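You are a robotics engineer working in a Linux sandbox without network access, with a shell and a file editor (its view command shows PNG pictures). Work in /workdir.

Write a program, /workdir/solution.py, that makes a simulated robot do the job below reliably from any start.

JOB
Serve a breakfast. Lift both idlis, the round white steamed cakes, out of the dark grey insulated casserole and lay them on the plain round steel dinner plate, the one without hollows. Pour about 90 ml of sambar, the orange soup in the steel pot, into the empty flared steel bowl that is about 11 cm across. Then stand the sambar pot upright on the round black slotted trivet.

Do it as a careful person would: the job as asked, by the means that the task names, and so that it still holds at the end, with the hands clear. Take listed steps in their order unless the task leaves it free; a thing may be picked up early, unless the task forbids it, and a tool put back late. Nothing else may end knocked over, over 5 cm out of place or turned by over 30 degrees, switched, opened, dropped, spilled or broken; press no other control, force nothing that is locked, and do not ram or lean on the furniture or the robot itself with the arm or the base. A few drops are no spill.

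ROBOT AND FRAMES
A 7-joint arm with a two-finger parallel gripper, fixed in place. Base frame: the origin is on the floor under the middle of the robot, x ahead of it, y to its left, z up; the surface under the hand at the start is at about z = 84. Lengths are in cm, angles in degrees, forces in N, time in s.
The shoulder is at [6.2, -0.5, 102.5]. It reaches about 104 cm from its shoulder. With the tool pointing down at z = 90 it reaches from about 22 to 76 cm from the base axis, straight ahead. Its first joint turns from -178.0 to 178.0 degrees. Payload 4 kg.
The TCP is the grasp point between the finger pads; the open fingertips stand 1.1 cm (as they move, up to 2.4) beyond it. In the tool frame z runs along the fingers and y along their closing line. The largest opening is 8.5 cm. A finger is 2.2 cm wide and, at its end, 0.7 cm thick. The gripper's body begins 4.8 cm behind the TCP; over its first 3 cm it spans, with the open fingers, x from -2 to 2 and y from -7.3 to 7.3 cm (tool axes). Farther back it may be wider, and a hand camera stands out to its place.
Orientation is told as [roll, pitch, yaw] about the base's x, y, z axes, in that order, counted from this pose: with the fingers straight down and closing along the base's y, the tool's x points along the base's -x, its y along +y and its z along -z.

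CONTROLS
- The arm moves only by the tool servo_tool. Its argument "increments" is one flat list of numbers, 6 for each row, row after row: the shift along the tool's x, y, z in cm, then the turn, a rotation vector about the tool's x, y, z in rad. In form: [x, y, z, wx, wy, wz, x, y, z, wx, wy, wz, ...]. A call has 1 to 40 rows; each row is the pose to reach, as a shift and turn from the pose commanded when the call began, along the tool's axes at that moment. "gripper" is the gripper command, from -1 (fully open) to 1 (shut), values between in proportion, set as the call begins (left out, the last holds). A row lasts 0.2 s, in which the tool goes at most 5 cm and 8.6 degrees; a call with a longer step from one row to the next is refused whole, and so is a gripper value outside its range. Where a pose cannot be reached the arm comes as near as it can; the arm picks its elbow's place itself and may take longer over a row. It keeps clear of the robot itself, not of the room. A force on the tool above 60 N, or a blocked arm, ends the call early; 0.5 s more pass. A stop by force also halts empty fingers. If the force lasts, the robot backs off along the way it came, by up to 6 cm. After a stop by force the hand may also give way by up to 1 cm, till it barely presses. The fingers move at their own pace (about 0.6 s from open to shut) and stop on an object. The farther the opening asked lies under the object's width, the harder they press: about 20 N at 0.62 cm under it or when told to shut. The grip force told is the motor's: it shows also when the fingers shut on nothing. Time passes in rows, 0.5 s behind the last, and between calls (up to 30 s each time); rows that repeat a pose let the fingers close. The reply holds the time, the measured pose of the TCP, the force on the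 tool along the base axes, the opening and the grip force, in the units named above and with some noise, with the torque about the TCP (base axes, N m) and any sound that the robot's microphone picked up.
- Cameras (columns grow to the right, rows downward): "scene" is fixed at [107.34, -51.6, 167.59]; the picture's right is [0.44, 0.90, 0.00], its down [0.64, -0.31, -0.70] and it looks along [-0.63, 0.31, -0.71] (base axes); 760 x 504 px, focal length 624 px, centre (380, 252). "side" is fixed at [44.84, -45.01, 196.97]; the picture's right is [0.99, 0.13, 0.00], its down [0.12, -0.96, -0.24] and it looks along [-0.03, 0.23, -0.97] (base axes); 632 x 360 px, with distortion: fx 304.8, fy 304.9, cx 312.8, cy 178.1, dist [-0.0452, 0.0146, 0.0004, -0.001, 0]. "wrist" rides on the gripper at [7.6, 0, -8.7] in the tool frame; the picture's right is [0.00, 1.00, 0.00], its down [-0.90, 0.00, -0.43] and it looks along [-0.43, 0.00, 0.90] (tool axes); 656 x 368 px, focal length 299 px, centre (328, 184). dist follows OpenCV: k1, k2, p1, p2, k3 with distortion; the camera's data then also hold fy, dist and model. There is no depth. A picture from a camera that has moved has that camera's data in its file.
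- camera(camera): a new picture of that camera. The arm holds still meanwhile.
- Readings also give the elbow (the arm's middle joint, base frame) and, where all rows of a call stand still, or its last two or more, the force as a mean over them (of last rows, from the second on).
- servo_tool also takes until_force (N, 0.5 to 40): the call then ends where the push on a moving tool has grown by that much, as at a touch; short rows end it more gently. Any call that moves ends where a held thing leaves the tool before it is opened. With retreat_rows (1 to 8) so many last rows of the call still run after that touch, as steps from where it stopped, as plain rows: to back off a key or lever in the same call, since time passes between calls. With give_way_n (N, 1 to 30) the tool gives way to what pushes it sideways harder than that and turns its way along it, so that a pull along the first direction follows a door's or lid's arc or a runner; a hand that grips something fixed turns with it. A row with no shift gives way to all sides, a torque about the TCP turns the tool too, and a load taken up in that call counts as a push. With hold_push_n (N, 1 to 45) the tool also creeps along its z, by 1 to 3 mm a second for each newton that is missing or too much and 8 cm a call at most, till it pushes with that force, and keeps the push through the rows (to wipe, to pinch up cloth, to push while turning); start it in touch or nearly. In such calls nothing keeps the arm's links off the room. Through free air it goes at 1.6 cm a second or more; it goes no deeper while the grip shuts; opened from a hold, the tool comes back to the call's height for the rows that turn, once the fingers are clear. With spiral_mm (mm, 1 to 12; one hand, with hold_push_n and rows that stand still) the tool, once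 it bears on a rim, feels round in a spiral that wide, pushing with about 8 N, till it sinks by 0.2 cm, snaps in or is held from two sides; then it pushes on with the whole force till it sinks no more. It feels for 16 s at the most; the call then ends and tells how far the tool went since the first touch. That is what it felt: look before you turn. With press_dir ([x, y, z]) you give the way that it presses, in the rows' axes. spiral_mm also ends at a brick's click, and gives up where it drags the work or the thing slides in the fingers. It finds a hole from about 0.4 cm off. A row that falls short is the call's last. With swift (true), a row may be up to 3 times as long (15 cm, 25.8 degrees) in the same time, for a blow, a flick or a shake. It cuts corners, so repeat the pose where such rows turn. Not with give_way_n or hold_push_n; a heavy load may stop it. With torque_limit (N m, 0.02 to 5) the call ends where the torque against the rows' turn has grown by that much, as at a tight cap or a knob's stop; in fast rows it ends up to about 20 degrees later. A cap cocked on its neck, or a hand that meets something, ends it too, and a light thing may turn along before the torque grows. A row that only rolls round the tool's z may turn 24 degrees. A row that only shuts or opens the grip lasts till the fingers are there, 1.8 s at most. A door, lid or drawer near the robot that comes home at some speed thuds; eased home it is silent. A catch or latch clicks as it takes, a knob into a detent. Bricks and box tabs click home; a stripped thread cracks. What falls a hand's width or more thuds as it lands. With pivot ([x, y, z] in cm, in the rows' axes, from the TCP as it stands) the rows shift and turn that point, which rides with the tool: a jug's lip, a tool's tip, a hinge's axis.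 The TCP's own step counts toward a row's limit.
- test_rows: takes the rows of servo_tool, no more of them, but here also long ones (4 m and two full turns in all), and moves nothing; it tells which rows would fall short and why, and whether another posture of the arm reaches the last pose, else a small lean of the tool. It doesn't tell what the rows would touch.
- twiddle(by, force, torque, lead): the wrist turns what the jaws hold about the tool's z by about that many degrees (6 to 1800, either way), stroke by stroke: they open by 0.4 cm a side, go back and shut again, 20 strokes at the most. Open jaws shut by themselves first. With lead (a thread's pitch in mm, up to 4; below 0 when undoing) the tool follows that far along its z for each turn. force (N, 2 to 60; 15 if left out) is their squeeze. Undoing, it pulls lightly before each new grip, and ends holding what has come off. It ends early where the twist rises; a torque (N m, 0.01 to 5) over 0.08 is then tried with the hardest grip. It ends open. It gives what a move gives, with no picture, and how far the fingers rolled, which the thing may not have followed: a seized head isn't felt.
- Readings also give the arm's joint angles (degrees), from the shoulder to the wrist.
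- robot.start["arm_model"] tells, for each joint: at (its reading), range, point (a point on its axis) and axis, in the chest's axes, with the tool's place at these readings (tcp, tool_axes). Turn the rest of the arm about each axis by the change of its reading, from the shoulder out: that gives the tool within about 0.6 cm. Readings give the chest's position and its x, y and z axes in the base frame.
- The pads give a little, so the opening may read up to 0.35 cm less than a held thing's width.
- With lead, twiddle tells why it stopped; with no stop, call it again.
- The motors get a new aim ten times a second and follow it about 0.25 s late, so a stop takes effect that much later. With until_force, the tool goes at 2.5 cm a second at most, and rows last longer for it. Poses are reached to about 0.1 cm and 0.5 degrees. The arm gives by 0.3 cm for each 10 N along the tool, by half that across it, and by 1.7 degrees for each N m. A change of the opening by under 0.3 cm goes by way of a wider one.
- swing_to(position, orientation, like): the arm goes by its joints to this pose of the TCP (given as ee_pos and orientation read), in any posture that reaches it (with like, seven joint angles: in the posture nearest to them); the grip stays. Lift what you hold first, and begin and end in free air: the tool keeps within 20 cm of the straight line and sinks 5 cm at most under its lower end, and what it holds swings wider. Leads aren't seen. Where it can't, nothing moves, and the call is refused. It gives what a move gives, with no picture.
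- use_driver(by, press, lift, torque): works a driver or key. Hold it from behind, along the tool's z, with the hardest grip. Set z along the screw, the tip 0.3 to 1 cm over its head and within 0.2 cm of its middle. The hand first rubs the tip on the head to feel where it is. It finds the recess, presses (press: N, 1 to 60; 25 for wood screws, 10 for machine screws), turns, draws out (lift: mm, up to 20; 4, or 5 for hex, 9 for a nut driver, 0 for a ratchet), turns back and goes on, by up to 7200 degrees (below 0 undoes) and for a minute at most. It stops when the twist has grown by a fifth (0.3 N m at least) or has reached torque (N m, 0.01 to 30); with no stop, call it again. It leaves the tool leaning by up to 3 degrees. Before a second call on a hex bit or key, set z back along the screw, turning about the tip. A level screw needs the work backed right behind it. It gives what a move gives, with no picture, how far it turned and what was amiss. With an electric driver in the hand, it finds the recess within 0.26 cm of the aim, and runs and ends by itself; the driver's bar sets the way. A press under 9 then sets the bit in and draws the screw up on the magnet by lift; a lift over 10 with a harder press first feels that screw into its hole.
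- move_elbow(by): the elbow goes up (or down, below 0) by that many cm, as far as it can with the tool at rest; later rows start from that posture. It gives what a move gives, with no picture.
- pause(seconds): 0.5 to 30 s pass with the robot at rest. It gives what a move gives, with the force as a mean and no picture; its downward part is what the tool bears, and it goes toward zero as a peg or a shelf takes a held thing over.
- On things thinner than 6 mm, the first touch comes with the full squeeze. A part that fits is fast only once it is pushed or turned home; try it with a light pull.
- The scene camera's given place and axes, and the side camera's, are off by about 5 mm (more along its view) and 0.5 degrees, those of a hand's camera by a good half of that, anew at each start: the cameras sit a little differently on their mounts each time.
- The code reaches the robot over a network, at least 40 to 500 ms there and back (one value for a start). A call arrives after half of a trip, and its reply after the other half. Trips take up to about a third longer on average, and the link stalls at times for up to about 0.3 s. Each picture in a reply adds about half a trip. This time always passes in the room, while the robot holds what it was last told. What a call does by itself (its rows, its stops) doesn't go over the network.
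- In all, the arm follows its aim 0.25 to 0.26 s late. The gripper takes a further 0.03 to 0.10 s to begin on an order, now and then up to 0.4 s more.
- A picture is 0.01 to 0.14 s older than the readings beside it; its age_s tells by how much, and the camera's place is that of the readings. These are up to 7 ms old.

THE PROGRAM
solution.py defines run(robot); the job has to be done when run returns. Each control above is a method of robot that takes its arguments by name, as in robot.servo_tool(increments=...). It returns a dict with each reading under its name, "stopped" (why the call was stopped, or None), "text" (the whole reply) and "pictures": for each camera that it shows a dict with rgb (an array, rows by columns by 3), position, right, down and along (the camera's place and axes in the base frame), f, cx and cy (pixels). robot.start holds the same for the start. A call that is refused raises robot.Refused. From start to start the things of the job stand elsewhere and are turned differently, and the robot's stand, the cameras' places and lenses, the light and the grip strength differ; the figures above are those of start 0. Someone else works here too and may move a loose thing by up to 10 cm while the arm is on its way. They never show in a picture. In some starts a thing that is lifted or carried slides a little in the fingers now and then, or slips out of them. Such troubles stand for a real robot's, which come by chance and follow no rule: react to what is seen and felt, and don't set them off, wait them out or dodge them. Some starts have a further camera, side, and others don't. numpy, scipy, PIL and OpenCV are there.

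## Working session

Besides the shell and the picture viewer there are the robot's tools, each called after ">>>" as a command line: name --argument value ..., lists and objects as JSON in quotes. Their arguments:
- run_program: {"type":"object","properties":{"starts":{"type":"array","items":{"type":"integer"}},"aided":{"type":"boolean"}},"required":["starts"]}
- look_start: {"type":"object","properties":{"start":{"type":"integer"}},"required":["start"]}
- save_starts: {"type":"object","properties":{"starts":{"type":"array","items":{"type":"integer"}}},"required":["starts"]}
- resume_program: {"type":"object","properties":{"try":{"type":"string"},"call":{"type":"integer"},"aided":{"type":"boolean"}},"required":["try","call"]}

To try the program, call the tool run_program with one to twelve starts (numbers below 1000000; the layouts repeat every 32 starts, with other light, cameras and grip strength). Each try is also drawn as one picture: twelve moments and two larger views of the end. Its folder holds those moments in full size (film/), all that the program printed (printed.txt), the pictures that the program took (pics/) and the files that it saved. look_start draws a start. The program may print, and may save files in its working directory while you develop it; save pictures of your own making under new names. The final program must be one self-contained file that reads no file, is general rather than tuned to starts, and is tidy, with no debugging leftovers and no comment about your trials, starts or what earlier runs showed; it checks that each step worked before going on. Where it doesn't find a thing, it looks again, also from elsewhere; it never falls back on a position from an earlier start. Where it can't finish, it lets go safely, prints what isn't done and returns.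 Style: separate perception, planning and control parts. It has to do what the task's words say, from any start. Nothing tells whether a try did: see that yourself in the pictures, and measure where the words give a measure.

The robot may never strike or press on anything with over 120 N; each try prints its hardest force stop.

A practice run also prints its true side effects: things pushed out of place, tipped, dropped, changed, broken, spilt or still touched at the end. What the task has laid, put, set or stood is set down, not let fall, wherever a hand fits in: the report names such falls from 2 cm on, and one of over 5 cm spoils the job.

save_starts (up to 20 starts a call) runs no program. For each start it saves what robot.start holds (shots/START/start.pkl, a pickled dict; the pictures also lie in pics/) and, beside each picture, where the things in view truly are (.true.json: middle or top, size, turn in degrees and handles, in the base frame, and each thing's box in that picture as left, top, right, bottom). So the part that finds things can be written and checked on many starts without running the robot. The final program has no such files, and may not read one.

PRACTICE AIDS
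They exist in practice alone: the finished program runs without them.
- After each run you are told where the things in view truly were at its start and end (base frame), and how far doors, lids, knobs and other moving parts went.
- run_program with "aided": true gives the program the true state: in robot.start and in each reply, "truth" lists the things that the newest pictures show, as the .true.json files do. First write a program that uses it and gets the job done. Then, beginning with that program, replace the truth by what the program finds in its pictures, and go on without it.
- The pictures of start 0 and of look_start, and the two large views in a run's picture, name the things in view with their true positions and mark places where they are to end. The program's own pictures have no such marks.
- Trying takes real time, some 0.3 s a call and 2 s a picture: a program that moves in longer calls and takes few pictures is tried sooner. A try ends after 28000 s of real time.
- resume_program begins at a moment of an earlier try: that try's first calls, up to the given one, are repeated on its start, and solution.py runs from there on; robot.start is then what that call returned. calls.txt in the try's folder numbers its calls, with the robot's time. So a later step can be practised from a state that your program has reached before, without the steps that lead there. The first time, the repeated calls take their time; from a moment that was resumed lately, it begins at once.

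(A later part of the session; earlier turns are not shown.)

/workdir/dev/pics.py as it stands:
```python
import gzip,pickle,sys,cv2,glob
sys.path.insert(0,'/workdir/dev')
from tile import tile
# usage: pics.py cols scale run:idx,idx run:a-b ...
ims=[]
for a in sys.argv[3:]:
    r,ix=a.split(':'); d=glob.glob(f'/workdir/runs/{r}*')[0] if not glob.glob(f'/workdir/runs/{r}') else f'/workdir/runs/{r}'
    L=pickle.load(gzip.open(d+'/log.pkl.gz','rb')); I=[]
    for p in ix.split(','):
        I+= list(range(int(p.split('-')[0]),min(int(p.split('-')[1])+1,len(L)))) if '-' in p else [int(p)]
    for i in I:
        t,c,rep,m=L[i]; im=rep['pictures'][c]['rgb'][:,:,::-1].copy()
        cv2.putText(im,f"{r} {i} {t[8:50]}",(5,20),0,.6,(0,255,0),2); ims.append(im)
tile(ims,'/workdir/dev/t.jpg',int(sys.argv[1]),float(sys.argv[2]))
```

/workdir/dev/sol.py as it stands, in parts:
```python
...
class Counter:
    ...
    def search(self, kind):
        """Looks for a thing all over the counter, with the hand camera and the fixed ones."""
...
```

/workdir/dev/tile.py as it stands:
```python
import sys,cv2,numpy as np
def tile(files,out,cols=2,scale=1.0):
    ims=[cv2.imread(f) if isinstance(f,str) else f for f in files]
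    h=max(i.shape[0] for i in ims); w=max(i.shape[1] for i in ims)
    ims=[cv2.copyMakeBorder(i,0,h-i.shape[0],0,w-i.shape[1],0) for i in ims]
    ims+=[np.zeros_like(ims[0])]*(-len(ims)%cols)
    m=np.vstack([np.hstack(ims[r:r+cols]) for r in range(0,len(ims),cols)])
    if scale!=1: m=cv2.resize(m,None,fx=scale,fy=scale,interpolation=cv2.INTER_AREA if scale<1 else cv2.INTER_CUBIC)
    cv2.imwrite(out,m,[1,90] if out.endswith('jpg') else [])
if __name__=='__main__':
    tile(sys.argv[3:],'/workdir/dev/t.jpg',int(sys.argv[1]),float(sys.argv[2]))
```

>>> run_program --starts '[14,15,16,17,18,19,20,21,24,25,26,27]' --aided true

```text
start 14: the program ran to its end; ended at 615 s after 177 calls; force stops 0; side effects: none; picture: runs/021_start14/film.png
truly, at the start (base frame, cm): idli middle [70.9, -29.6, 86.5]; steel plate top [38.3, -48.6, 84.1], turned -5.0 degrees; idli middle [70.7, -38.5, 86.5]; sambar pot middle [45.4, 2.6, 89.4], turned 168.0 degrees; flared coffee bowl middle [35.3, 25.4, 86.7], turned 96.0 degrees; trivet top [41.0, -24.0, 85.8], turned -90.0 degrees; trivet middle [41.0, -24.0, 84.9], turned -90.0 degrees
truly, at the end (base frame, cm): idli middle [40.2, -51.9, 85.6]; steel plate top [38.3, -48.6, 84.1], turned -5.0 degrees; idli middle [36.8, -44.7, 85.6]; sambar pot middle [40.9, -24.6, 91.2], turned 129.0 degrees; flared coffee bowl middle [35.3, 25.4, 86.7], turned 96.0 degrees; trivet top [41.0, -24.0, 85.8], turned -90.0 degrees; trivet middle [41.0, -24.0, 84.9], turned -90.0 degrees; steel plate middle [38.3, -48.6, 85.1], turned -5.0 degrees; insulated casserole middle [70.7, -34.1, 89.5], turned -90.0 degrees
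The bowl holds 92 ml by weight, 98 ml by its level.
The breakfast is served.

start 15: the program ran to its end; ended at 609 s after 177 calls; force stops 0; side effects: none; picture: runs/021_start15/film.png
truly, at the start (base frame, cm): idli middle [65.9, -29.6, 86.5]; steel plate top [35.7, -57.2, 84.1], turned 172.0 degrees; idli middle [65.7, -38.5, 86.5]; sambar pot middle [42.3, 0.2, 89.4], turned -139.0 degrees; flared coffee bowl middle [44.2, 43.1, 86.7], turned 90.0 degrees; trivet top [36.0, -24.0, 85.8], turned -90.0 degrees
truly, at the end (base frame, cm): idli middle [37.3, -60.9, 85.6]; steel plate top [35.7, -57.2, 84.1], turned 172.0 degrees; idli middle [33.9, -54.1, 85.6]; sambar pot middle [36.5, -24.8, 91.2], turned -178.0 degrees; flared coffee bowl middle [44.2, 43.1, 86.7], turned 90.0 degrees; trivet top [36.0, -24.0, 85.8], turned -90.0 degrees; trivet middle [36.0, -24.0, 84.9], turned -90.0 degrees; insulated casserole middle [65.7, -34.1, 89.5], turned -90.0 degrees
truly, parts that move: right steelware cupboard door turns from 0 (shut) to 108 (open) degrees: 0 at the start, 0 to 0 on the way, 0 at the end; top drawer slides from 0 (shut) to 465 (open) mm: 0 at the start, 0 to 0 on the way, 0 at the end; second drawer slides from 0 (shut) to 465 (open) mm: 0 at the start, 0 to 0 on the way, 0 at the end
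The bowl holds 92 ml by weight, 98 ml by its level.
The breakfast is served.

start 16: the program ran to its end; ended at 441 s after 141 calls; force stops 0; side effects: none; picture: runs/021_start16/film.png
truly, at the start (base frame, cm): idli middle [65.9, -24.6, 86.5]; steel plate top [34.5, -55.2, 84.1], turned 86.0 degrees; idli middle [65.7, -33.5, 86.5]; sambar pot middle [37.1, 10.9, 89.4], turned -78.0 degrees; flared coffee bowl middle [41.8, 30.9, 86.7], turned 3.0 degrees; trivet top [36.0, -19.0, 85.8], turned -90.0 degrees; trivet middle [36.0, -19.0, 84.9], turned -90.0 degrees
truly, at the end (base frame, cm): idli middle [37.0, -58.7, 85.6]; steel plate top [34.5, -55.2, 84.1], turned 86.0 degrees; idli middle [32.3, -51.5, 85.6]; sambar pot middle [54.0, 13.4, 89.4], turned -141.0 degrees; flared coffee bowl middle [41.8, 30.9, 86.7], turned 3.0 degrees; trivet top [36.0, -19.0, 85.8], turned -90.0 degrees; small idli plate middle [69.6, -2.1, 86.2], turned -90.0 degrees; trivet middle [36.0, -19.0, 84.9], turned -90.0 degrees
#124 servo_tool tip_back<pour<serve_sambar REFUSED row 1 steps farther than a row can; nothing moved
#126 servo_tool tip_back<pour<serve_sambar REFUSED row 1 steps farther than a row can; nothing moved
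#128 servo_tool tip_back<pour<serve_sambar REFUSED row 1 steps farther than a row can; nothing moved
Stopping: row 1 steps farther than a row can; nothing moved.
Not done: pouring about 90 ml of sambar; standing the pot on the trivet.

start 17: the program ran to its end; ended at 606 s after 185 calls; force stops 0; side effects: none; picture: runs/021_start17/film.png
truly, at the start (base frame, cm): idli middle [70.9, -24.6, 86.5]; steel plate top [39.8, -52.5, 84.1], turned 180.0 degrees; idli middle [70.7, -33.5, 86.5]; sambar pot middle [47.8, 5.1, 89.4], turned -31.0 degrees; flared coffee bowl middle [53.8, 31.3, 86.7], turned 33.0 degrees; trivet top [41.0, -19.0, 85.8], turned -90.0 degrees; trivet middle [41.0, -19.0, 84.9], turned -90.0 degrees
truly, at the end (base frame, cm): idli middle [42.3, -55.9, 85.6]; steel plate top [39.8, -52.5, 84.1], turned 180.0 degrees; idli middle [37.1, -48.4, 85.6]; sambar pot middle [41.2, -19.2, 91.2], turned -69.0 degrees; flared coffee bowl middle [53.8, 31.3, 86.7], turned 33.0 degrees; trivet top [41.0, -19.0, 85.8], turned -90.0 degrees; trivet middle [41.0, -19.0, 84.9], turned -90.0 degrees; insulated casserole middle [70.7, -29.1, 89.5], turned -90.0 degrees
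The bowl holds 94 ml by weight, 96 ml by its level.
The breakfast is served.

start 18: the program ran to its end; ended at 542 s after 174 calls; force stops 0; side effects: none; picture: runs/021_start18/film.png
truly, at the start (base frame, cm): idli middle [65.9, -24.6, 86.5]; steel plate top [38.0, -44.0, 84.1], turned -90.0 degrees; idli middle [65.7, -33.5, 86.5]; sambar pot middle [32.7, 11.2, 89.4], turned -58.0 degrees; flared coffee bowl middle [48.5, 37.8, 86.7], turned -87.0 degrees; trivet top [36.0, -19.0, 85.8], turned -90.0 degrees; small idli plate middle [69.6, -2.1, 86.2], turned -90.0 degrees; trivet middle [36.0, -19.0, 84.9], turned -90.0 degrees
truly, at the end (base frame, cm): idli middle [40.4, -47.6, 85.6]; steel plate top [38.0, -44.0, 84.1], turned -90.0 degrees; idli middle [35.9, -41.0, 85.6]; sambar pot middle [35.8, -19.3, 91.2], turned -111.0 degrees; flared coffee bowl middle [48.5, 37.8, 86.7], turned -87.0 degrees; trivet top [36.0, -19.0, 85.8], turned -90.0 degrees; trivet middle [36.0, -19.0, 84.9], turned -90.0 degrees; steel plate middle [38.0, -44.0, 85.1], turned -90.0 degrees; insulated casserole middle [65.7, -29.1, 89.5], turned -90.0 degrees
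truly, parts that move: top drawer slides from 0 (shut) to 465 (open) mm: 0 at the start, 0 to 0 on the way, 0 at the end; second drawer slides from 0 (shut) to 465 (open) mm: 0 at the start, 0 to 0 on the way, 0 at the end
The bowl holds 94 ml by weight, 96 ml by its level.
The breakfast is served.

start 19: the program ran to its end; ended at 521 s after 169 calls; force stops 0; side effects: none; picture: runs/021_start19/film.png
truly, at the start (base frame, cm): idli middle [70.9, -19.6, 86.5]; steel plate top [43.0, -39.0, 84.1], turned -90.0 degrees; idli middle [70.7, -28.5, 86.5]; sambar pot middle [39.2, 21.2, 89.4], turned 116.0 degrees; flared coffee bowl middle [63.5, 27.2, 86.7], turned 162.0 degrees; trivet top [44.1, -4.9, 85.8], turned -97.0 degrees; trivet middle [44.1, -4.9, 84.9], turned -97.0 degrees
truly, at the end (base frame, cm): idli middle [46.0, -42.2, 85.6]; steel plate top [43.0, -39.0, 84.1], turned -90.0 degrees; idli middle [40.6, -36.1, 85.6]; sambar pot middle [44.4, -5.1, 91.2], turned 83.0 degrees; flared coffee bowl middle [63.5, 27.2, 86.7], turned 162.0 degrees; trivet top [44.1, -4.9, 85.8], turned -97.0 degrees; trivet middle [44.1, -4.9, 84.9], turned -97.0 degrees; insulated casserole middle [70.7, -24.1, 89.5], turned -90.0 degrees
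The bowl holds 93 ml by weight, 99 ml by its level.
The breakfast is served.

start 20: the program ran to its end; ended at 557 s after 172 calls; force stops 0; side effects: none; picture: runs/021_start20/film.png
truly, at the start (base frame, cm): idli middle [60.9, -24.6, 86.5]; steel plate top [29.8, -43.2, 84.1], turned 87.0 degrees; idli middle [60.7, -33.5, 86.5]; sambar pot middle [32.0, 4.1, 89.4], turned -89.0 degrees; flared coffee bowl middle [23.2, 22.7, 86.7], turned 2.0 degrees; trivet top [27.8, -17.4, 85.8], turned -88.0 degrees
truly, at the end (base frame, cm): idli middle [31.9, -47.0, 85.6]; steel plate top [29.8, -43.2, 84.1], turned 87.0 degrees; idli middle [27.9, -39.9, 85.6]; sambar pot middle [28.0, -18.2, 91.2], turned -139.0 degrees; flared coffee bowl middle [23.2, 22.7, 86.7], turned 2.0 degrees; trivet top [27.8, -17.4, 85.8], turned -88.0 degrees; trivet middle [27.8, -17.4, 84.9], turned -88.0 degrees; steel plate middle [29.8, -43.2, 85.1], turned 87.0 degrees
truly, parts that move: top drawer slides from 0 (shut) to 465 (open) mm: 0 at the start, 0 to 0 on the way, 0 at the end
The bowl holds 89 ml by weight, 92 ml by its level.
The breakfast is served.

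start 21: the program ran to its end; ended at 595 s after 175 calls; force stops 0; side effects: none; picture: runs/021_start21/film.png
truly, at the start (base frame, cm): idli middle [60.9, -24.6, 86.5]; steel plate top [28.7, -54.4, 84.1], turned -177.0 degrees; idli middle [60.7, -33.5, 86.5]; sambar pot middle [39.5, 3.9, 89.4], turned -158.0 degrees; flared coffee bowl middle [47.7, 35.4, 86.7], turned 3.0 degrees; trivet top [30.8, -28.6, 85.8], turned -8.0 degrees; trivet middle [30.8, -28.6, 84.9], turned -8.0 degrees; steel plate middle [28.7, -54.4, 85.1], turned -177.0 degrees
truly, at the end (base frame, cm): idli middle [30.7, -58.1, 85.6]; steel plate top [28.7, -54.4, 84.1], turned -177.0 degrees; idli middle [27.3, -50.7, 85.6]; sambar pot middle [31.1, -28.8, 91.2], turned 144.0 degrees; flared coffee bowl middle [47.7, 35.4, 86.7], turned 3.0 degrees; trivet top [30.8, -28.6, 85.8], turned -8.0 degrees; trivet middle [30.8, -28.6, 84.9], turned -8.0 degrees; insulated casserole middle [60.7, -29.1, 89.5], turned -90.0 degrees; steel plate middle [28.7, -54.4, 85.1], turned -177.0 degrees
truly, parts that move: right steelware cupboard door turns from 0 (shut) to 108 (open) degrees: 0 at the start, 0 to 0 on the way, 0 at the end; top drawer slides from 0 (shut) to 465 (open) mm: 0 at the start, 0 to 0 on the way, 0 at the end; second drawer slides from 0 (shut) to 465 (open) mm: 0 at the start, 0 to 0 on the way, 0 at the end
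The bowl holds 91 ml by weight, 101 ml by its level.
The breakfast is served.

start 24: the program ran to its end; ended at 521 s after 160 calls; force stops 0; side effects: none; picture: runs/021_start24/film.png
truly, at the start (base frame, cm): idli middle [65.9, -19.6, 86.5]; steel plate top [35.1, -38.2, 84.1], turned 86.0 degrees; idli middle [65.7, -28.5, 86.5]; sambar pot middle [35.4, 12.4, 89.4], turned 81.0 degrees; flared coffee bowl middle [32.3, 42.2, 86.7], turned 134.0 degrees; trivet top [35.7, -12.0, 85.8], turned 6.0 degrees; trivet middle [35.7, -12.0, 84.9], turned 6.0 degrees; small idli plate middle [69.6, 2.9, 86.2], turned -90.0 degrees
truly, at the end (base frame, cm): idli middle [38.0, -41.6, 85.6]; steel plate top [35.1, -38.2, 84.1], turned 86.0 degrees; idli middle [32.9, -35.1, 85.6]; sambar pot middle [36.1, -12.3, 91.2], turned 32.0 degrees; flared coffee bowl middle [32.3, 42.2, 86.7], turned 134.0 degrees; trivet top [35.7, -12.0, 85.8], turned 6.0 degrees; trivet middle [35.7, -12.0, 84.9], turned 6.0 degrees; steel plate middle [35.1, -38.2, 85.1], turned 86.0 degrees; insulated casserole middle [65.7, -24.1, 89.5], turned -90.0 degrees
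The bowl holds 89 ml by weight, 100 ml by its level.
The breakfast is served.

start 25: the program ran to its end; ended at 553 s after 167 calls; force stops 0; side effects: none; picture: runs/021_start25/film.png
truly, at the start (base frame, cm): idli middle [65.9, -29.6, 86.5]; steel plate top [33.2, -62.5, 84.1], turned 92.0 degrees; idli middle [65.7, -38.5, 86.5]; sambar pot middle [40.1, 1.4, 89.4], turned -165.0 degrees; flared coffee bowl middle [39.9, 23.7, 86.7], turned 50.0 degrees; trivet top [36.3, -30.0, 85.8], turned 33.0 degrees; trivet middle [36.3, -30.0, 84.9], turned 33.0 degrees; insulated casserole middle [65.7, -34.1, 89.5], turned -90.0 degrees
truly, at the end (base frame, cm): idli middle [34.5, -66.6, 85.6]; steel plate top [33.2, -62.5, 84.1], turned 92.0 degrees; idli middle [31.6, -59.1, 85.6]; sambar pot middle [36.5, -30.6, 91.2], turned 146.0 degrees; flared coffee bowl middle [39.9, 23.7, 86.7], turned 50.0 degrees; trivet top [36.3, -30.0, 85.8], turned 33.0 degrees; trivet middle [36.3, -30.0, 84.9], turned 33.0 degrees; insulated casserole middle [66.0, -34.3, 89.5], turned -89.0 degrees
The bowl holds 89 ml by weight, 90 ml by its level.
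The breakfast is served.

start 26: the program ran to its end; ended at 643 s after 200 calls; force stops 0; side effects: none; picture: runs/021_start26/film.png
truly, at the start (base frame, cm): idli middle [65.9, -29.6, 86.5]; steel plate top [38.0, -49.0, 84.1], turned -90.0 degrees; idli middle [65.7, -38.5, 86.5]; sambar pot middle [45.4, 19.3, 89.4], turned -95.0 degrees; flared coffee bowl middle [42.1, 38.3, 86.7], turned 76.0 degrees; trivet top [31.3, -24.4, 85.8], turned 81.0 degrees; trivet middle [31.3, -24.4, 84.9], turned 81.0 degrees; insulated casserole middle [65.7, -34.1, 89.5], turned -90.0 degrees; small idli plate middle [69.6, -7.1, 86.2], turned -90.0 degrees; steel plate middle [38.0, -49.0, 85.1], turned -90.0 degrees
truly, at the end (base frame, cm): idli middle [40.2, -52.5, 85.6]; steel plate top [38.0, -49.0, 84.1], turned -90.0 degrees; idli middle [35.9, -46.0, 85.6]; sambar pot middle [31.6, -24.4, 91.2], turned -163.0 degrees; flared coffee bowl middle [42.1, 38.3, 86.7], turned 76.0 degrees; trivet top [31.3, -24.4, 85.8], turned 81.0 degrees; trivet middle [31.3, -24.4, 84.9], turned 81.0 degrees; steel plate middle [38.0, -49.0, 85.1], turned -90.0 degrees
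Going on after a disturbance: the pot slid in the fingers or met something.
The bowl holds 91 ml by weight, 89 ml by its level.
The breakfast is served.

start 27: the program ran to its end; ended at 561 s after 176 calls; force stops 0; side effects: none; picture: runs/021_start27/film.png
truly, at the start (base frame, cm): idli middle [60.9, -24.6, 86.5]; steel plate top [30.8, -47.4, 84.1], turned -89.0 degrees; idli middle [60.7, -33.5, 86.5]; sambar pot middle [35.8, 3.1, 89.4], turned 34.0 degrees; flared coffee bowl middle [26.3, 41.7, 86.7], turned 58.0 degrees; trivet top [35.8, -21.6, 85.8], turned 178.0 degrees; trivet middle [35.8, -21.6, 84.9], turned 178.0 degrees; steel plate middle [30.8, -47.4, 85.1], turned -89.0 degrees
truly, at the end (base frame, cm): idli middle [33.1, -51.3, 85.6]; steel plate top [30.8, -47.4, 84.1], turned -89.0 degrees; idli middle [28.9, -43.9, 85.6]; sambar pot middle [36.3, -21.3, 91.2], turned -10.0 degrees; flared coffee bowl middle [26.3, 41.7, 86.7], turned 58.0 degrees; trivet top [35.8, -21.6, 85.8], turned 178.0 degrees; trivet middle [35.8, -21.6, 84.9], turned 178.0 degrees; insulated casserole middle [60.7, -29.1, 89.5], turned -90.0 degrees; steel plate middle [30.8, -47.4, 85.1], turned -89.0 degrees
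The bowl holds 89 ml by weight, 99 ml by its level.
The breakfast is served.
```

```bash
cd /workdir; sed -n '/^#5[0-9] /,$p' runs/021_start16/trace.txt | grep -vE "^#[0-9]+ (t[0-9.]+ weigh<meter|pic)|near" | sed -E 's/<serve_sambar//; s/q\[[^]]*\]//; s/move<move<//' | cut -c1-170 | tail -75
```

```text
#79 t252.3 ask<weigh<meter<pour [52.24, 16.73, 102.7] [32.8, -0.3, -141.0] F-9.21 w1.21 g27.1  
tilt 43.19 true 43.28 weighed -5 poured 0
#80 t254.3 meter<pour [51.93, 16.76, 102.91] [33.9, -0.6, -141.0] F-9.18 w1.21 g27.1  
    fit 256 [ 0.02 -0.03 -0.51 -0.55 -0.83]
#82 t258.8 ask<weigh<meter<pour [51.93, 16.76, 102.92] [33.9, -0.6, -141.0] F-9.24 w1.16 g27.2  
#83 t263.4 ask<weigh<meter<pour [51.93, 16.76, 102.92] [33.9, -0.6, -141.0] F-9.24 w1.16 g27.3  
tilt 44.48 true 44.40 weighed -8 poured 0
#84 t265.4 meter<pour [52.03, 17.0, 103.04] [34.9, -0.4, -140.6] F-9.01 w1.16 g26.8  
    fit 242 [ 0.32  0.17 -1.84 -0.15 -1.21]
#86 t269.8 ask<weigh<meter<pour [52.03, 17.0, 103.04] [34.9, -0.4, -140.6] F-9.11 w1.16 g27.6  
#87 t274.4 ask<weigh<meter<pour [52.03, 17.0, 103.04] [34.9, -0.4, -140.6] F-9.17 w1.16 g26.4  
tilt 45.60 true 45.38 weighed -1 poured 0
#88 t276.4 meter<pour [51.83, 17.07, 102.93] [36.2, -0.3, -141.1] F-9.12 w1.16 g27.1  
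    fit 247 [ 0.04 -0.04 -1.03  1.17 -1.16]
#90 t280.8 ask<weigh<meter<pour [51.83, 17.06, 102.92] [36.2, -0.3, -141.1] F-9.05 w1.16 g26.9  
#91 t285.4 ask<weigh<meter<pour [51.83, 17.06, 102.92] [36.2, -0.3, -141.1] F-9.05 w1.16 g26.9  
tilt 46.58 true 46.68 weighed 11 poured 1
#92 t287.3 meter<pour [51.84, 17.34, 103.33] [37.6, -0.7, -141.1] F-9.38 w1.16 g27.1  
    fit 249 [-0.06 -0.1   0.19 -0.04 -0.04]
#94 t291.7 ask<weigh<meter<pour [51.84, 17.34, 103.33] [37.6, -0.7, -141.1] F-9.15 w1.16 g27.0  
#95 t296.3 ask<weigh<meter<pour [51.84, 17.34, 103.33] [37.6, -0.7, -141.1] F-9.14 w1.16 g27.2  
tilt 47.88 true 48.10 weighed 2 poured 0
#96 t298.2 meter<pour [51.52, 17.41, 103.41] [38.8, -0.7, -140.6] F-9.14 w1.16 g26.5  
    fit 239 [ 0.3   0.12 -1.74 -0.05 -0.99]
#98 t302.6 ask<weigh<meter<pour [51.51, 17.4, 103.42] [38.8, -0.7, -140.6] F-9.23 w1.16 g26.7  
#99 t307.2 ask<weigh<meter<pour [51.51, 17.4, 103.41] [38.8, -0.7, -140.6] F-9.24 w1.16 g27.0  
tilt 49.30 true 49.29 weighed -8 poured 0
#100 t309.2 meter<pour [51.52, 17.78, 103.46] [40.0, -0.6, -141.1] F-8.94 w1.16 g27.1  
    fit 232 [0.17 0.01 0.38 0.66 0.95]
#102 t313.5 ask<weigh<meter<pour [51.52, 17.78, 103.46] [40.0, -0.6, -141.1] F-8.99 w1.16 g26.8  
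#103 t318.1 ask<weigh<meter<pour [51.52, 17.78, 103.46] [40.0, -0.6, -141.1] F-9.06 w1.16 g27.0  
tilt 50.49 true 50.49 weighed 10 poured 1
#104 t320.1 meter<pour [51.29, 17.91, 103.73] [41.0, -0.6, -141.0] F-8.99 w1.16 g27.2  
    fit 232 [-0.04 -0.1   0.34  1.15  0.01]
#106 t324.4 ask<weigh<meter<pour [51.3, 17.91, 103.73] [41.0, -0.6, -141.0] F-8.92 w1.16 g27.0  
#107 t329.0 ask<weigh<meter<pour [51.3, 17.91, 103.73] [41.0, -0.6, -141.0] F-8.79 w1.16 g27.0  
#108 t337.1 ask<weigh<meter<pour [51.3, 17.91, 103.73] [41.0, -0.6, -141.0] F-8.79 w1.16 g26.6  
#109 t345.1 ask<weigh<meter<pour [51.3, 17.91, 103.73] [41.0, -0.6, -141.0] F-8.85 w1.16 g26.8  
tilt 51.69 true 51.49 weighed 31 poured 35
#110 t347.1 meter<pour [51.15, 17.93, 103.72] [42.0, -0.9, -141.0] F-8.64 w1.16 g27.0  
    fit 229 [-0.08 -0.11  0.87  1.32  0.38]
#112 t351.5 ask<weigh<meter<pour [51.15, 17.93, 103.73] [42.0, -0.9, -141.0] F-8.67 w1.16 g27.1  
#113 t356.1 ask<weigh<meter<pour [51.15, 17.93, 103.73] [42.0, -0.9, -141.0] F-8.54 w1.16 g27.4  
#114 t364.1 ask<weigh<meter<pour [51.15, 17.93, 103.73] [42.0, -0.9, -141.0] F-8.55 w1.16 g27.5  
#115 t372.2 ask<weigh<meter<pour [51.15, 17.93, 103.73] [42.0, -0.9, -141.0] F-8.65 w1.16 g27.0  
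tilt 52.69 true 52.50 weighed 51 poured 58
#116 t374.0 meter<pour [51.12, 18.21, 103.71] [43.2, -0.6, -141.0] F-8.58 w1.16 g27.2  
    fit 222 [ 0.25  0.08 -1.16  0.24 -0.48]
#118 t378.3 ask<weigh<meter<pour [51.12, 18.21, 103.71] [43.2, -0.6, -141.0] F-8.39 w1.16 g27.5  
#119 t382.9 ask<weigh<meter<pour [51.12, 18.21, 103.71] [43.2, -0.6, -141.0] F-8.36 w1.16 g27.0  
#120 t391.0 ask<weigh<meter<pour [51.12, 18.21, 103.71] [43.2, -0.6, -141.0] F-8.28 w1.16 g26.9  
#121 t399.1 ask<weigh<meter<pour [51.12, 18.21, 103.71] [43.2, -0.6, -141.0] F-8.35 w1.16 g27.3  
tilt 53.37 true 53.68 weighed 81 poured 84
#122 t400.8 meter<pour [50.99, 18.24, 103.74] [43.4, -1.1, -141.0] F-8.05 w1.16 g27.0  
    fit 225 [  5.14  -0.82 -29.68  36.16  -4.58]
#124 servo_tool tip_back<pour REFUSED row 1 steps farther than a row can; nothing moved
#125 t402.7 ask<weigh<tip_back<pour [50.99, 18.24, 103.75] [43.4, -1.1, -141.0] F-8.38 w1.16 g27.3  
#126 servo_tool tip_back<pour REFUSED row 1 steps farther than a row can; nothing moved
#127 t403.8 ask<weigh<tip_back<pour [50.99, 18.24, 103.75] [43.4, -1.1, -141.0] F-8.34 w1.16 g26.3  
#128 servo_tool tip_back<pour REFUSED row 1 steps farther than a row can; nothing moved
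Stopping: row 1 steps farther than a row can; nothing moved.
#129 t412.5 put_down [56.24, 7.61, 102.43] [-33.2, -22.3, 164.1] F-8.11 w1.16 g26.3  
#130 t416.4 put_down [56.92, 5.2, 102.05] [-51.7, -24.6, 155.1] F-8.05 w1.16 g26.4  
#131 t419.0 put_down [48.99, 4.39, 102.09] [-52.0, -24.7, 155.4] F-8.0 w1.16 g26.4  
    fit 236 [-0.05 -0.01  0.52 -0.02 -2.63]
#133 t424.9 lower<put_down [48.89, 7.52, 91.79] [-11.2, 0.7, 143.5] F-8.22 w1.16 g26.1  
#134 t427.9 move<lower<put_down [48.65, 7.6, 90.5] [-11.2, 0.5, 143.5] F-5.1 w1.16 g26.7  STOP stopped in row 11: the force on the tool changed by as much as was asked; t
#135 t429.0 ask<weigh<lower<put_down [48.65, 7.6, 90.5] [-11.2, 0.5, 143.5] F-5.14 w1.16 g27.3  
#136 t430.7 move<lower<put_down [48.64, 7.55, 90.49] [-11.6, 0.3, 143.5] F-0.87 w1.16 g26.4  
#137 t431.8 ask<weigh<lower<put_down [48.64, 7.55, 90.49] [-11.5, 0.3, 143.5] F-0.25 w1.16 g27.3  
#138 t434.0 ask<grip<let_go<lower<put_down [48.6, 7.48, 90.52] [-11.4, 0.2, 143.4] F-0.81 w4.27 g0.1  
#139 t437.0 move<let_go<lower<put_down [47.5, 6.1, 100.15] [-11.1, 0.3, 143.4] F0.19 w4.27 g0.1  
#140 t438.6 ask<grip<let_go<lower<put_down [47.5, 6.1, 100.14] [-11.1, 0.3, 143.4] F0.07 w8.52 g0.1  
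#141 t441.1 move<rise [47.54, 6.06, 116.13] [-11.1, 0.3, 143.4] F0.25 w8.52 g0.0  
Not done: pouring about 90 ml of sambar; standing the pot on the trivet.
```

```bash
cd /workdir && grep -E "TRUTH|STOP" runs/021_*/trace.txt | grep -v "lower<" | cut -c1-220; echo; sed -n '1,/overlook/p' runs/021_start25/trace.txt | sed -E 's/q\[[^]]*\]//' | cut -c1-150 | sed -n '4,40p'; grep -E "    hold" runs/021_start26/trace.txt | cut -c1-120
```

```text
#3 pic0 wrist ask<picture<look_at<serve
    spot plate 1.94 [ 32.8 -62.4] [[33.2, -62.5, 84.1]]
#4 t29.9 move<travel<look_at<idlis_in<serve [60.81, -29.94, 121.09] [0.1, 30.3, 151.3] F-0.1 w8.52 g0.1  
#5 pic1 wrist ask<picture<look_at<idlis_in<serve
    spot casserole 1.74 [ 65.2 -34.2] [[65.7, -34.1, 89.5]]
    idlis [[65.3, -29.78], [65.36, -38.77]] true [[65.9, -29.6, 86.5], [65.7, -38.5, 86.5]]
#6 t34.9 move<travel<pick<serve [65.28, -29.7, 99.92] [-0.2, 0.0, 113.5] F-0.43 w8.52 g0.1  
#7 t36.2 ask<grip<pick<serve [65.28, -29.7, 99.94] [-0.2, 0.0, 113.5] F0.07 w8.52 g0.1  
#8 pic2 wrist ask<picture<pick<serve
    idlis [[65.39, -29.49]] true [[65.9, -29.6, 86.5], [65.7, -38.5, 86.5]]
#9 t42.5 move<feel<pick<serve [65.38, -29.49, 91.54] [0.3, -0.1, 113.5] F0.12 w8.52 g0.0  
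#10 pic3 wrist ask<picture<pick<serve
    idlis [[65.57, -29.57]] true [[65.9, -29.6, 86.5], [65.7, -38.5, 86.5]]
#11 t46.6 move<feel<pick<serve [65.62, -29.53, 87.39] [-0.2, 0.0, 113.0] F-0.13 w8.52 g0.0  
#12 t48.4 ask<grip<pick<serve [65.62, -29.53, 87.4] [-0.2, 0.0, 113.0] F-0.05 w5.04 g1.2  
#13 t51.9 move<rise<pick<serve [65.59, -29.47, 99.89] [-0.6, 0.9, 113.0] F-0.56 w5.04 g0.8  
#14 t60.6 ask<weigh<holds<pick<serve [65.59, -29.47, 99.91] [-0.6, 0.9, 113.0] F-0.37 w5.04 g0.6  
#15 t67.8 move<lay<serve [34.59, -66.57, 100.0] [0.1, 11.0, 113.4] F-0.22 w5.04 g1.3  
#16 pic4 wrist ask<picture<lay<serve
    spot plate 0.15 [ 32.8 -62.3] [[33.2, -62.5, 84.1]]
#17 t74.5 move<lay<serve [34.61, -66.22, 90.14] [-0.4, 5.2, 113.4] F-0.75 w5.04 g1.2  
#18 t77.9 move<feel<lay<serve [34.31, -66.34, 86.43] [-0.1, 2.9, 112.8] F0.96 w5.04 g1.1  
#19 t79.4 ask<grip<let_go<lay<serve [34.3, -66.33, 86.34] [0.3, 2.7, 112.8] F-0.02 w8.06 g0.1  
#20 t83.2 move<rise<serve [34.26, -66.25, 99.9] [0.1, 10.9, 112.8] F-0.36 w8.06 g0.0  
#21 t85.4 move<travel<look_at<idlis_in<serve [32.0, -60.66, 108.51] [0.0, 21.9, 113.3] F0.2 w8.06 g0.0  
#22 pic5 wrist ask<picture<look_at<idlis_in<serve
    spot plate 0.11 [ 32.8 -62.3] [[33.2, -62.5, 84.1]]
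    idlis [] true [[34.5, -66.6, 85.6], [65.7, -38.5, 86.5]]
#23 t90.8 move<travel<idlis_in<serve [31.26, -61.59, 103.04] [-0.2, 22.2, 153.3] F0.1 w8.06 g0.1  
#24 pic6 wrist ask<picture<idlis_in<serve
    idlis [] true [[34.5, -66.6, 85.6], [65.7, -38.5, 86.5]]
#25 t96.3 move<travel<idlis_in<serve [33.34, -60.49, 103.02] [0.0, 22.1, 73.4] F-0.33 w8.06 g0.1  
#26 pic7 wrist ask<picture<idlis_in<serve
    idlis [[34.37, -66.26]] true [[34.5, -66.6, 85.6], [65.7, -38.5, 86.5]]
#27 t102.2 move<travel<look_at<idlis_in<serve [60.84, -31.62, 120.87] [0.2, 29.7, 150.1] F-0.07 w8.06 g0.0  
#28 pic8 wrist ask<picture<look_at<idlis_in<serve
    spot casserole 0.2 [ 65.4 -34.2] [[65.7, -34.1, 89.5]]
    hold True [-0.02 -0.03  0.45  0.1   3.44] tilt 0.7 true tilt 0 err [-0.4 -0.3 -0. ]
    hold True [-0.21 -0.17  0.55  1.39  3.63] tilt 1.4 true tilt 1 err [-0.2 -0.5 -0. ]
    hold True [ 0.02  0.13 -0.11 -0.53  3.3 ] tilt 12.8 true tilt 13 err [-0.3 -0.2  0. ]
    hold True [ 0.64  0.14 -0.78 -1.68  1.97] tilt 27.1 true tilt 28 err [-0.3 -0.   0.2]
    hold True [ 0.67  0.14 -0.38 -2.13  2.05] tilt 41.6 true tilt 43 err [-0.4  0.   0.2]
    hold True [ 0.78  0.16 -0.42 -1.54  2.28] tilt 0.9 true tilt 2 err [-0.3 -0.2  0.2]
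    hold False [ 1.95  0.3  -0.77 -1.3   1.64] tilt 0.2 true tilt 2 err [-0.2  0.1  0.2]
    hold True [-0.06 -0.07  0.51  0.72  4.23] tilt 1.1 true tilt 0 err [-0.3 -0.3 -0.1]
    hold True [-0.25 -0.24  0.03  1.02  4.  ] tilt 0.2 true tilt 1 err [-0.2 -0.4  0.1]
    hold True [-0.2  -0.18  0.28 -0.67  3.5 ] tilt 1.8 true tilt 1 err [-0.3 -0.2  0.3]
    hold True [-0.22 -0.21  0.58 -0.34  3.46] tilt 0.4 true tilt 1 err [-0.3 -0.1  0.2]
    hold True [-0.15 -0.24 -0.12  0.41  3.41] tilt 1.1 true tilt 1 err [-0.4 -0.1  0.1]
```

```bash
cd /workdir
sed -n '/^#28 /,/overlook/p' runs/021_start25/trace.txt | sed -E 's/q\[[^]]*\]//' | cut -c1-150; grep -E "^#(62|6[0-9]|7[0-9]|11[0-9]|12[0-9]|13[0-9]) pic" runs/021_start16/trace.txt | cut -c1-70; python3 dev/pics.py 3 0.75 021_start25:5,6,7,8,10,12 021_start16:20,37,38
```

```text
#28 pic8 wrist ask<picture<look_at<idlis_in<serve
    spot casserole 0.2 [ 65.4 -34.2] [[65.7, -34.1, 89.5]]
    idlis [[65.37, -38.76]] true [[34.5, -66.6, 85.6], [65.7, -38.5, 86.5]]
#29 t109.2 move<travel<pick<serve [65.35, -38.76, 100.11] [8.1, -6.3, -114.1] F0.28 w8.06 g0.0  
#30 t110.7 ask<grip<pick<serve [65.34, -38.76, 100.12] [8.1, -6.3, -114.1] F-0.12 w8.49 g0.0  
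#31 pic9 wrist ask<picture<pick<serve
    idlis [[65.74, -39.01]] true [[34.5, -66.6, 85.6], [65.7, -38.5, 86.5]]
#32 t117.1 move<feel<pick<serve [65.8, -38.98, 91.74] [2.8, -5.5, -113.5] F0.02 w8.49 g0.0  
#33 pic10 wrist ask<picture<pick<serve
    idlis [[65.78, -38.91]] true [[34.5, -66.6, 85.6], [65.7, -38.5, 86.5]]
#34 t121.3 move<feel<pick<serve [65.64, -38.94, 87.22] [1.2, -5.0, -112.9] F-0.45 w8.49 g0.0  
#35 t123.5 ask<grip<pick<serve [65.66, -38.95, 87.4] [1.0, -5.1, -112.9] F2.52 w5.02 g1.4  
#36 t127.1 move<rise<pick<serve [65.82, -38.95, 99.8] [7.8, -6.2, -113.6] F-0.59 w5.02 g1.1  
#37 t135.9 move<lay<serve [31.17, -58.41, 100.03] [0.0, 0.0, 113.5] F-0.49 w5.02 g1.1  
#38 t137.4 move<lay<serve [31.29, -58.5, 100.0] [0.0, 0.0, 113.5] F-0.23 w5.02 g0.7  
#39 t146.2 ask<weigh<holds<lay<serve [31.28, -58.5, 100.0] [0.0, 0.0, 113.5] F-0.45 w5.02 g0.3  
#40 pic11 wrist ask<picture<lay<serve
    spot plate 0.18 [ 32.8 -62.1] [[33.2, -62.5, 84.1]]
#41 t152.7 move<lay<serve [31.15, -58.71, 90.12] [0.2, 0.3, 112.9] F-0.16 w5.02 g1.1  
#42 t156.1 move<feel<lay<serve [31.39, -58.55, 86.4] [0.0, -0.1, 113.4] F0.24 w5.02 g0.5  
#43 t157.7 ask<grip<let_go<lay<serve [31.44, -58.53, 86.38] [-0.3, -0.1, 113.5] F-0.18 w8.0 g0.1  
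#44 t161.5 move<rise<serve [31.39, -58.54, 100.08] [-0.3, -0.1, 113.5] F-0.33 w8.0 g0.0  
#45 t163.9 move<travel<look_at<idlis_in<serve [32.1, -60.62, 108.21] [0.1, 21.8, 113.2] F0.29 w8.0 g0.0  
#46 pic12 wrist ask<picture<look_at<idlis_in<serve
    spot plate 0.19 [ 32.8 -62.3] [[33.2, -62.5, 84.1]]
    idlis [[31.4, -58.8]] true [[34.5, -66.6, 85.6], [31.6, -59.1, 85.6]]
#47 t169.6 move<travel<idlis_in<serve [31.02, -61.36, 103.02] [0.0, 22.0, 153.5] F0.0 w8.0 g0.1  
#48 pic13 wrist ask<picture<idlis_in<serve
    idlis [[31.28, -59.01], [34.17, -66.55]] true [[34.5, -66.6, 85.6], [31.6, -59.1, 85.6]]
#49 t179.5 move<travel<overlook<serve_sambar [48.45, 11.21, 124.5] [0.3, 21.9, -164.2] F0.07 w8.0 g0.1  
#60 pic19 wrist ask<picture<seen_slip<check_hold<outer<advance<carry<p
#61 pic20 scene ask<picture<has_moved<carry<pour<serve_sambar
#63 pic21 wrist ask<picture<seen_slip<check_hold<outer<advance<carry<p
#64 pic22 scene ask<picture<has_moved<pour<serve_sambar
#66 pic23 wrist ask<picture<seen_slip<check_hold<outer<advance<tip<pou
#68 pic24 wrist ask<picture<seen_slip<check_hold<outer<advance<tip<pou
#70 pic25 wrist ask<picture<seen_slip<check_hold<outer<advance<tip<pou
#77 pic26 wrist ask<picture<seen_slip<meter<pour<serve_sambar
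#111 pic34 wrist ask<picture<seen_slip<meter<pour<serve_sambar
#117 pic35 wrist ask<picture<seen_slip<meter<pour<serve_sambar
#123 pic36 wrist ask<picture<seen_slip<meter<pour<serve_sambar
#132 pic37 wrist ask<picture<seen_slip<put_downTraceback (most recent call last):
  File "/workdir/dev/pics.py", line 12, in <module>
    t,c,rep,m=L[i]; im=rep['pictures'][c]['rgb'][:,:,::-1].copy()
              ~^^^
IndexError: list index out of range
```

View /workdir/dev/t.jpg

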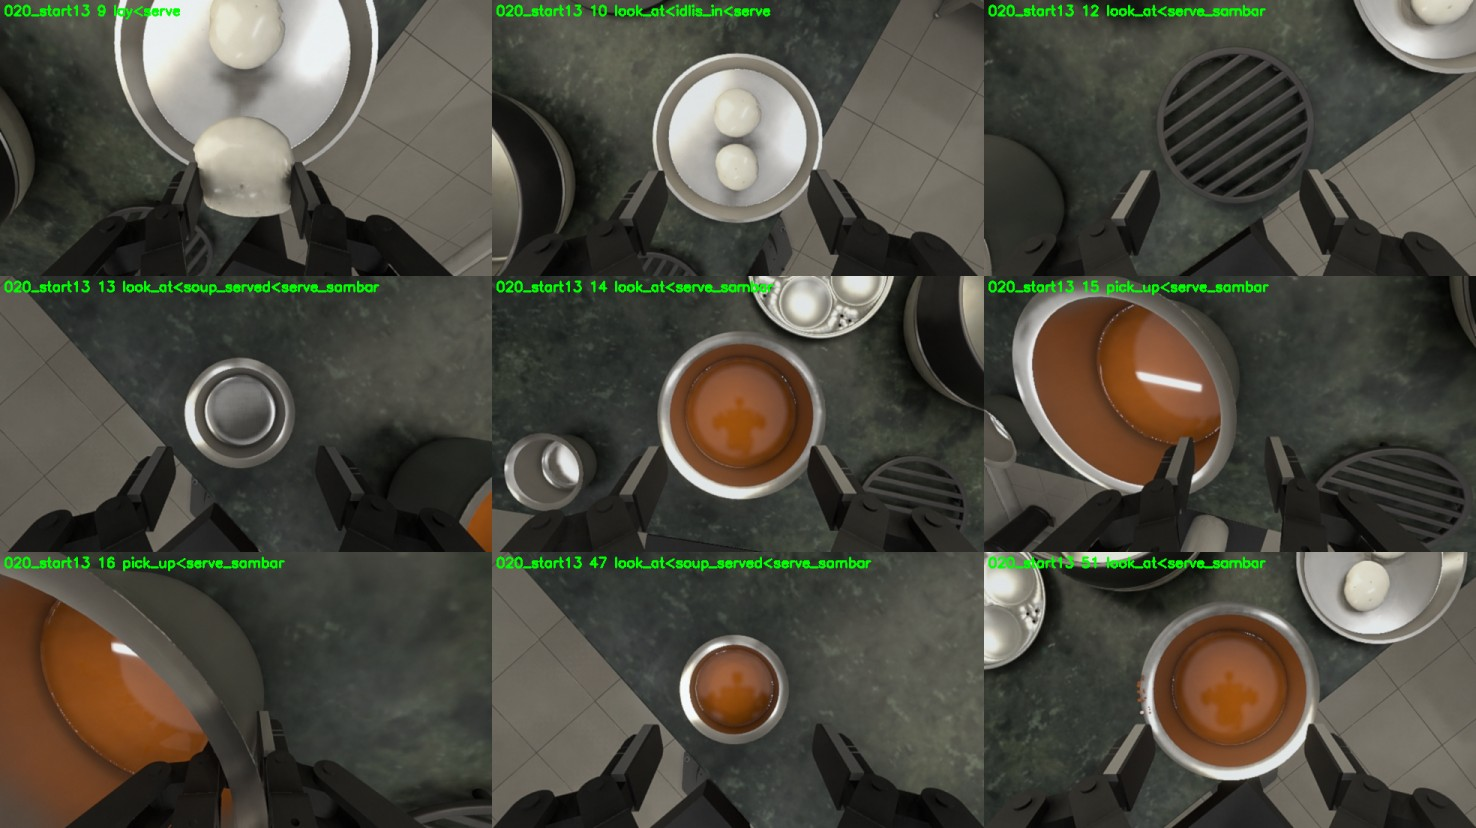

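```bash
cd /workdir && python3 dev/pics.py 3 0.75 021_start25:5,6,7,8,10,12 021_start16:21,36,37
```

```text
(no output)
```

View /workdir/dev/t.jpg

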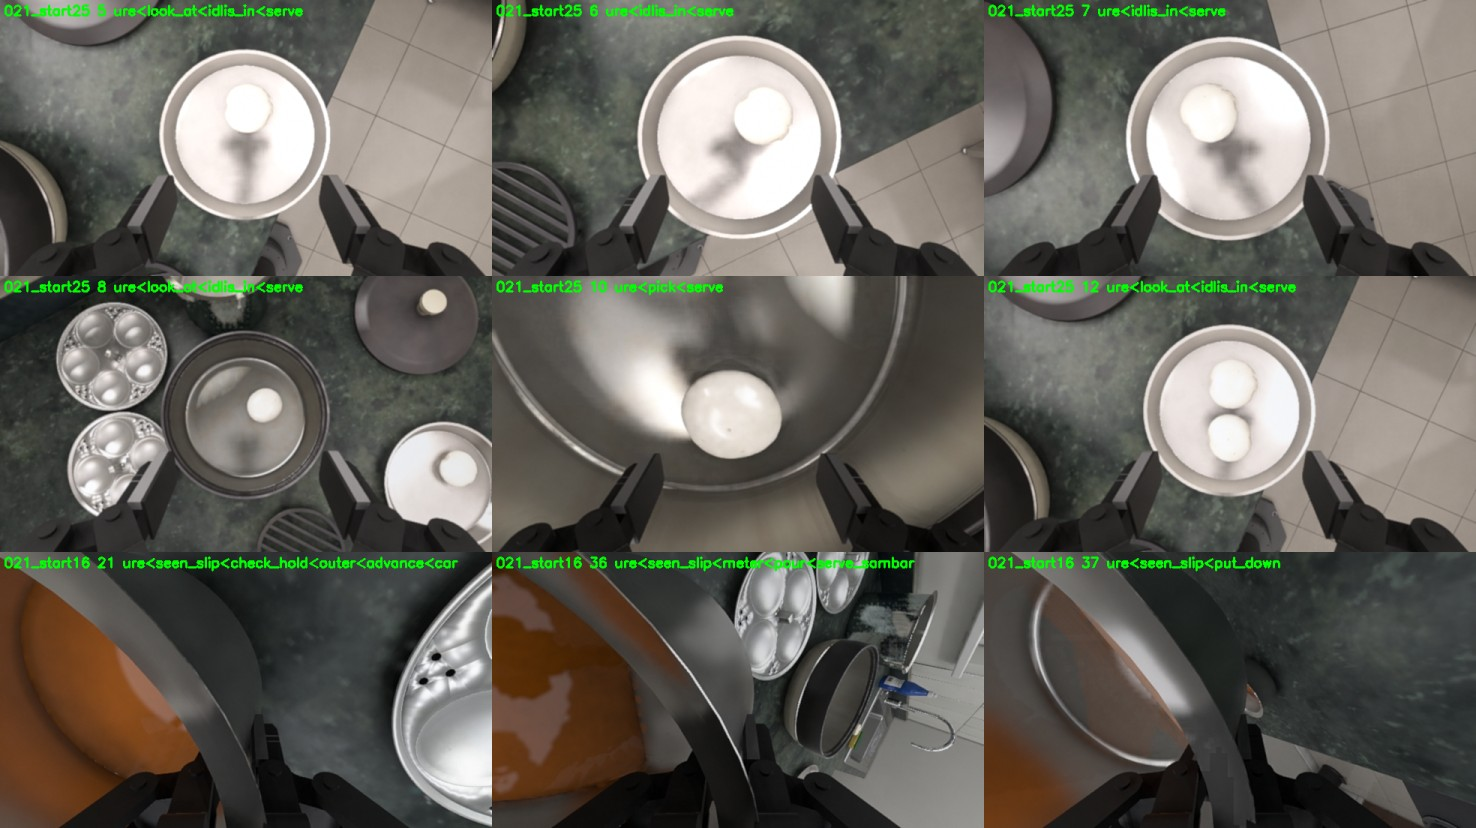

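```bash
cd /workdir && cat > dev/c7.py <<'E'
import sys,re,glob,numpy as np
for r in sorted(glob.glob('runs/02*/trace.txt')):
    w=None; seq=[]; 
    for l in open(r):
        m=re.search(r' F(\S+) w(\S+) g(\S+)',l)
        if m: w=float(m.group(2)); g=float(m.group(3))
        if l.startswith('    fit'):
            v=[float(x) for x in re.findall(r'-?\d+\.?\d*',l.split('[')[1])]
            if 'pick_up<' in last and 'seen_slip' not in last: seq.append([w,[],g,'|']); continue
            if seq[-1][0]!=w: seq.append([w,[],g,''])
            seq[-1][1].append(v[0])
        if ' pic' in l: last=l
    print(r[5:-10],' '.join(f"{s[3]}{'g%d '%s[2] if s[3] else ''}{s[0]}:{np.median(s[1]) if s[1] else 0:.2f}({len(s[1])})" for s in seq))
E
python3 dev/c7.py; cat dev/b2.py
```

```text
020_start11 |g25 1.45:0.20(18)
020_start12 |g35 0.97:-0.03(25)
020_start13 |g16 1.57:0.01(5) 1.38:0.64(6) 1.31:0.80(10)
020_start7 |g32 0.97:-0.03(25)
020_start8 |g35 1.54:0.11(21)
020_start9 |g19 1.46:-0.23(4) 1.36:0.32(1) 1.22:0.47(1) 1.21:0.38(13) 1.13:0.77(5)
021_start14 |g22 0.97:0.04(20)
021_start15 |g17 0.95:0.17(21) 0.98:0.93(3)
021_start16 |g26 1.21:0.03(8) 1.16:0.11(10)
021_start17 |g22 1.23:-0.08(6) 1.17:0.09(17) 1.15:-0.03(2)
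021_start18 |g24 0.95:0.06(24)
021_start19 |g26 1.49:-0.11(22)
021_start20 |g29 1.38:0.05(23)
021_start21 |g20 0.95:0.23(24)
021_start24 |g31 1.57:-0.03(21)
021_start25 |g32 0.99:0.10(21)
021_start26 |g21 1.57:-0.02(3) 1.29:0.65(14) 1.3:1.94(2) |g21 1.48:0.00(0) 1.54:-0.20(5)
021_start27 |g40 1.45:-0.01(24)
import sys,glob; sys.path.insert(0,'/workdir/dev')
import sol; from sol import *; import pickle,time
inner=sol.fit_idli; seen={}
def fi(*a):
    v,xy=inner(*a); seen[tuple(xy)]=v; return v,xy
sol.fit_idli=fi
def test(r,idx=None):
    L=pickle.load(open(glob.glob(f'/workdir/runs/{r}*')[0]+'/log.pkl','rb'))
    for i in idx or range(len(L)):
        t,c,rep,m=L[i]
        if idx is None and not ('idlis_in' in t and c=='wrist'): continue
        pic=Picture(rep['pictures'][c]); T=[np.array(x['centre'][:2]) for x in rep['truth'] if x['name']=='idli']
        ves=[(np.array(x.get('centre',x.get('top'))[:2]),x['name']) for x in rep['truth'] if x['name'] in('steel plate','insulated casserole')]
        ves=[v for v in ves if gap(v[0],m['ee_pos'])<18] or [(np.mean(T,0),'c')]
        sh=PLATE if ves[0][1]=='steel plate' else CASSEROLE
        f=find_idlis(pic,ves[0][0],sh.hollow-2,sh.floor,0.1)
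        print(r,i,ves[0][1][:5],sum(gap(t,ves[0][0])<11 for t in T),[(round(seen[tuple(xy)],2),round(min([gap(xy,t) for t in T]+[99]),1)) for xy in f[:3]])
if len(sys.argv)>1:
    for r in sys.argv[1:]: test(r)
else:
    test('004',[4]); test('007',[0,1,5,6,8]); test('015',[1,2,3,5,6,7,8,9,10,11,12,14,15,16,17,18,19])
```

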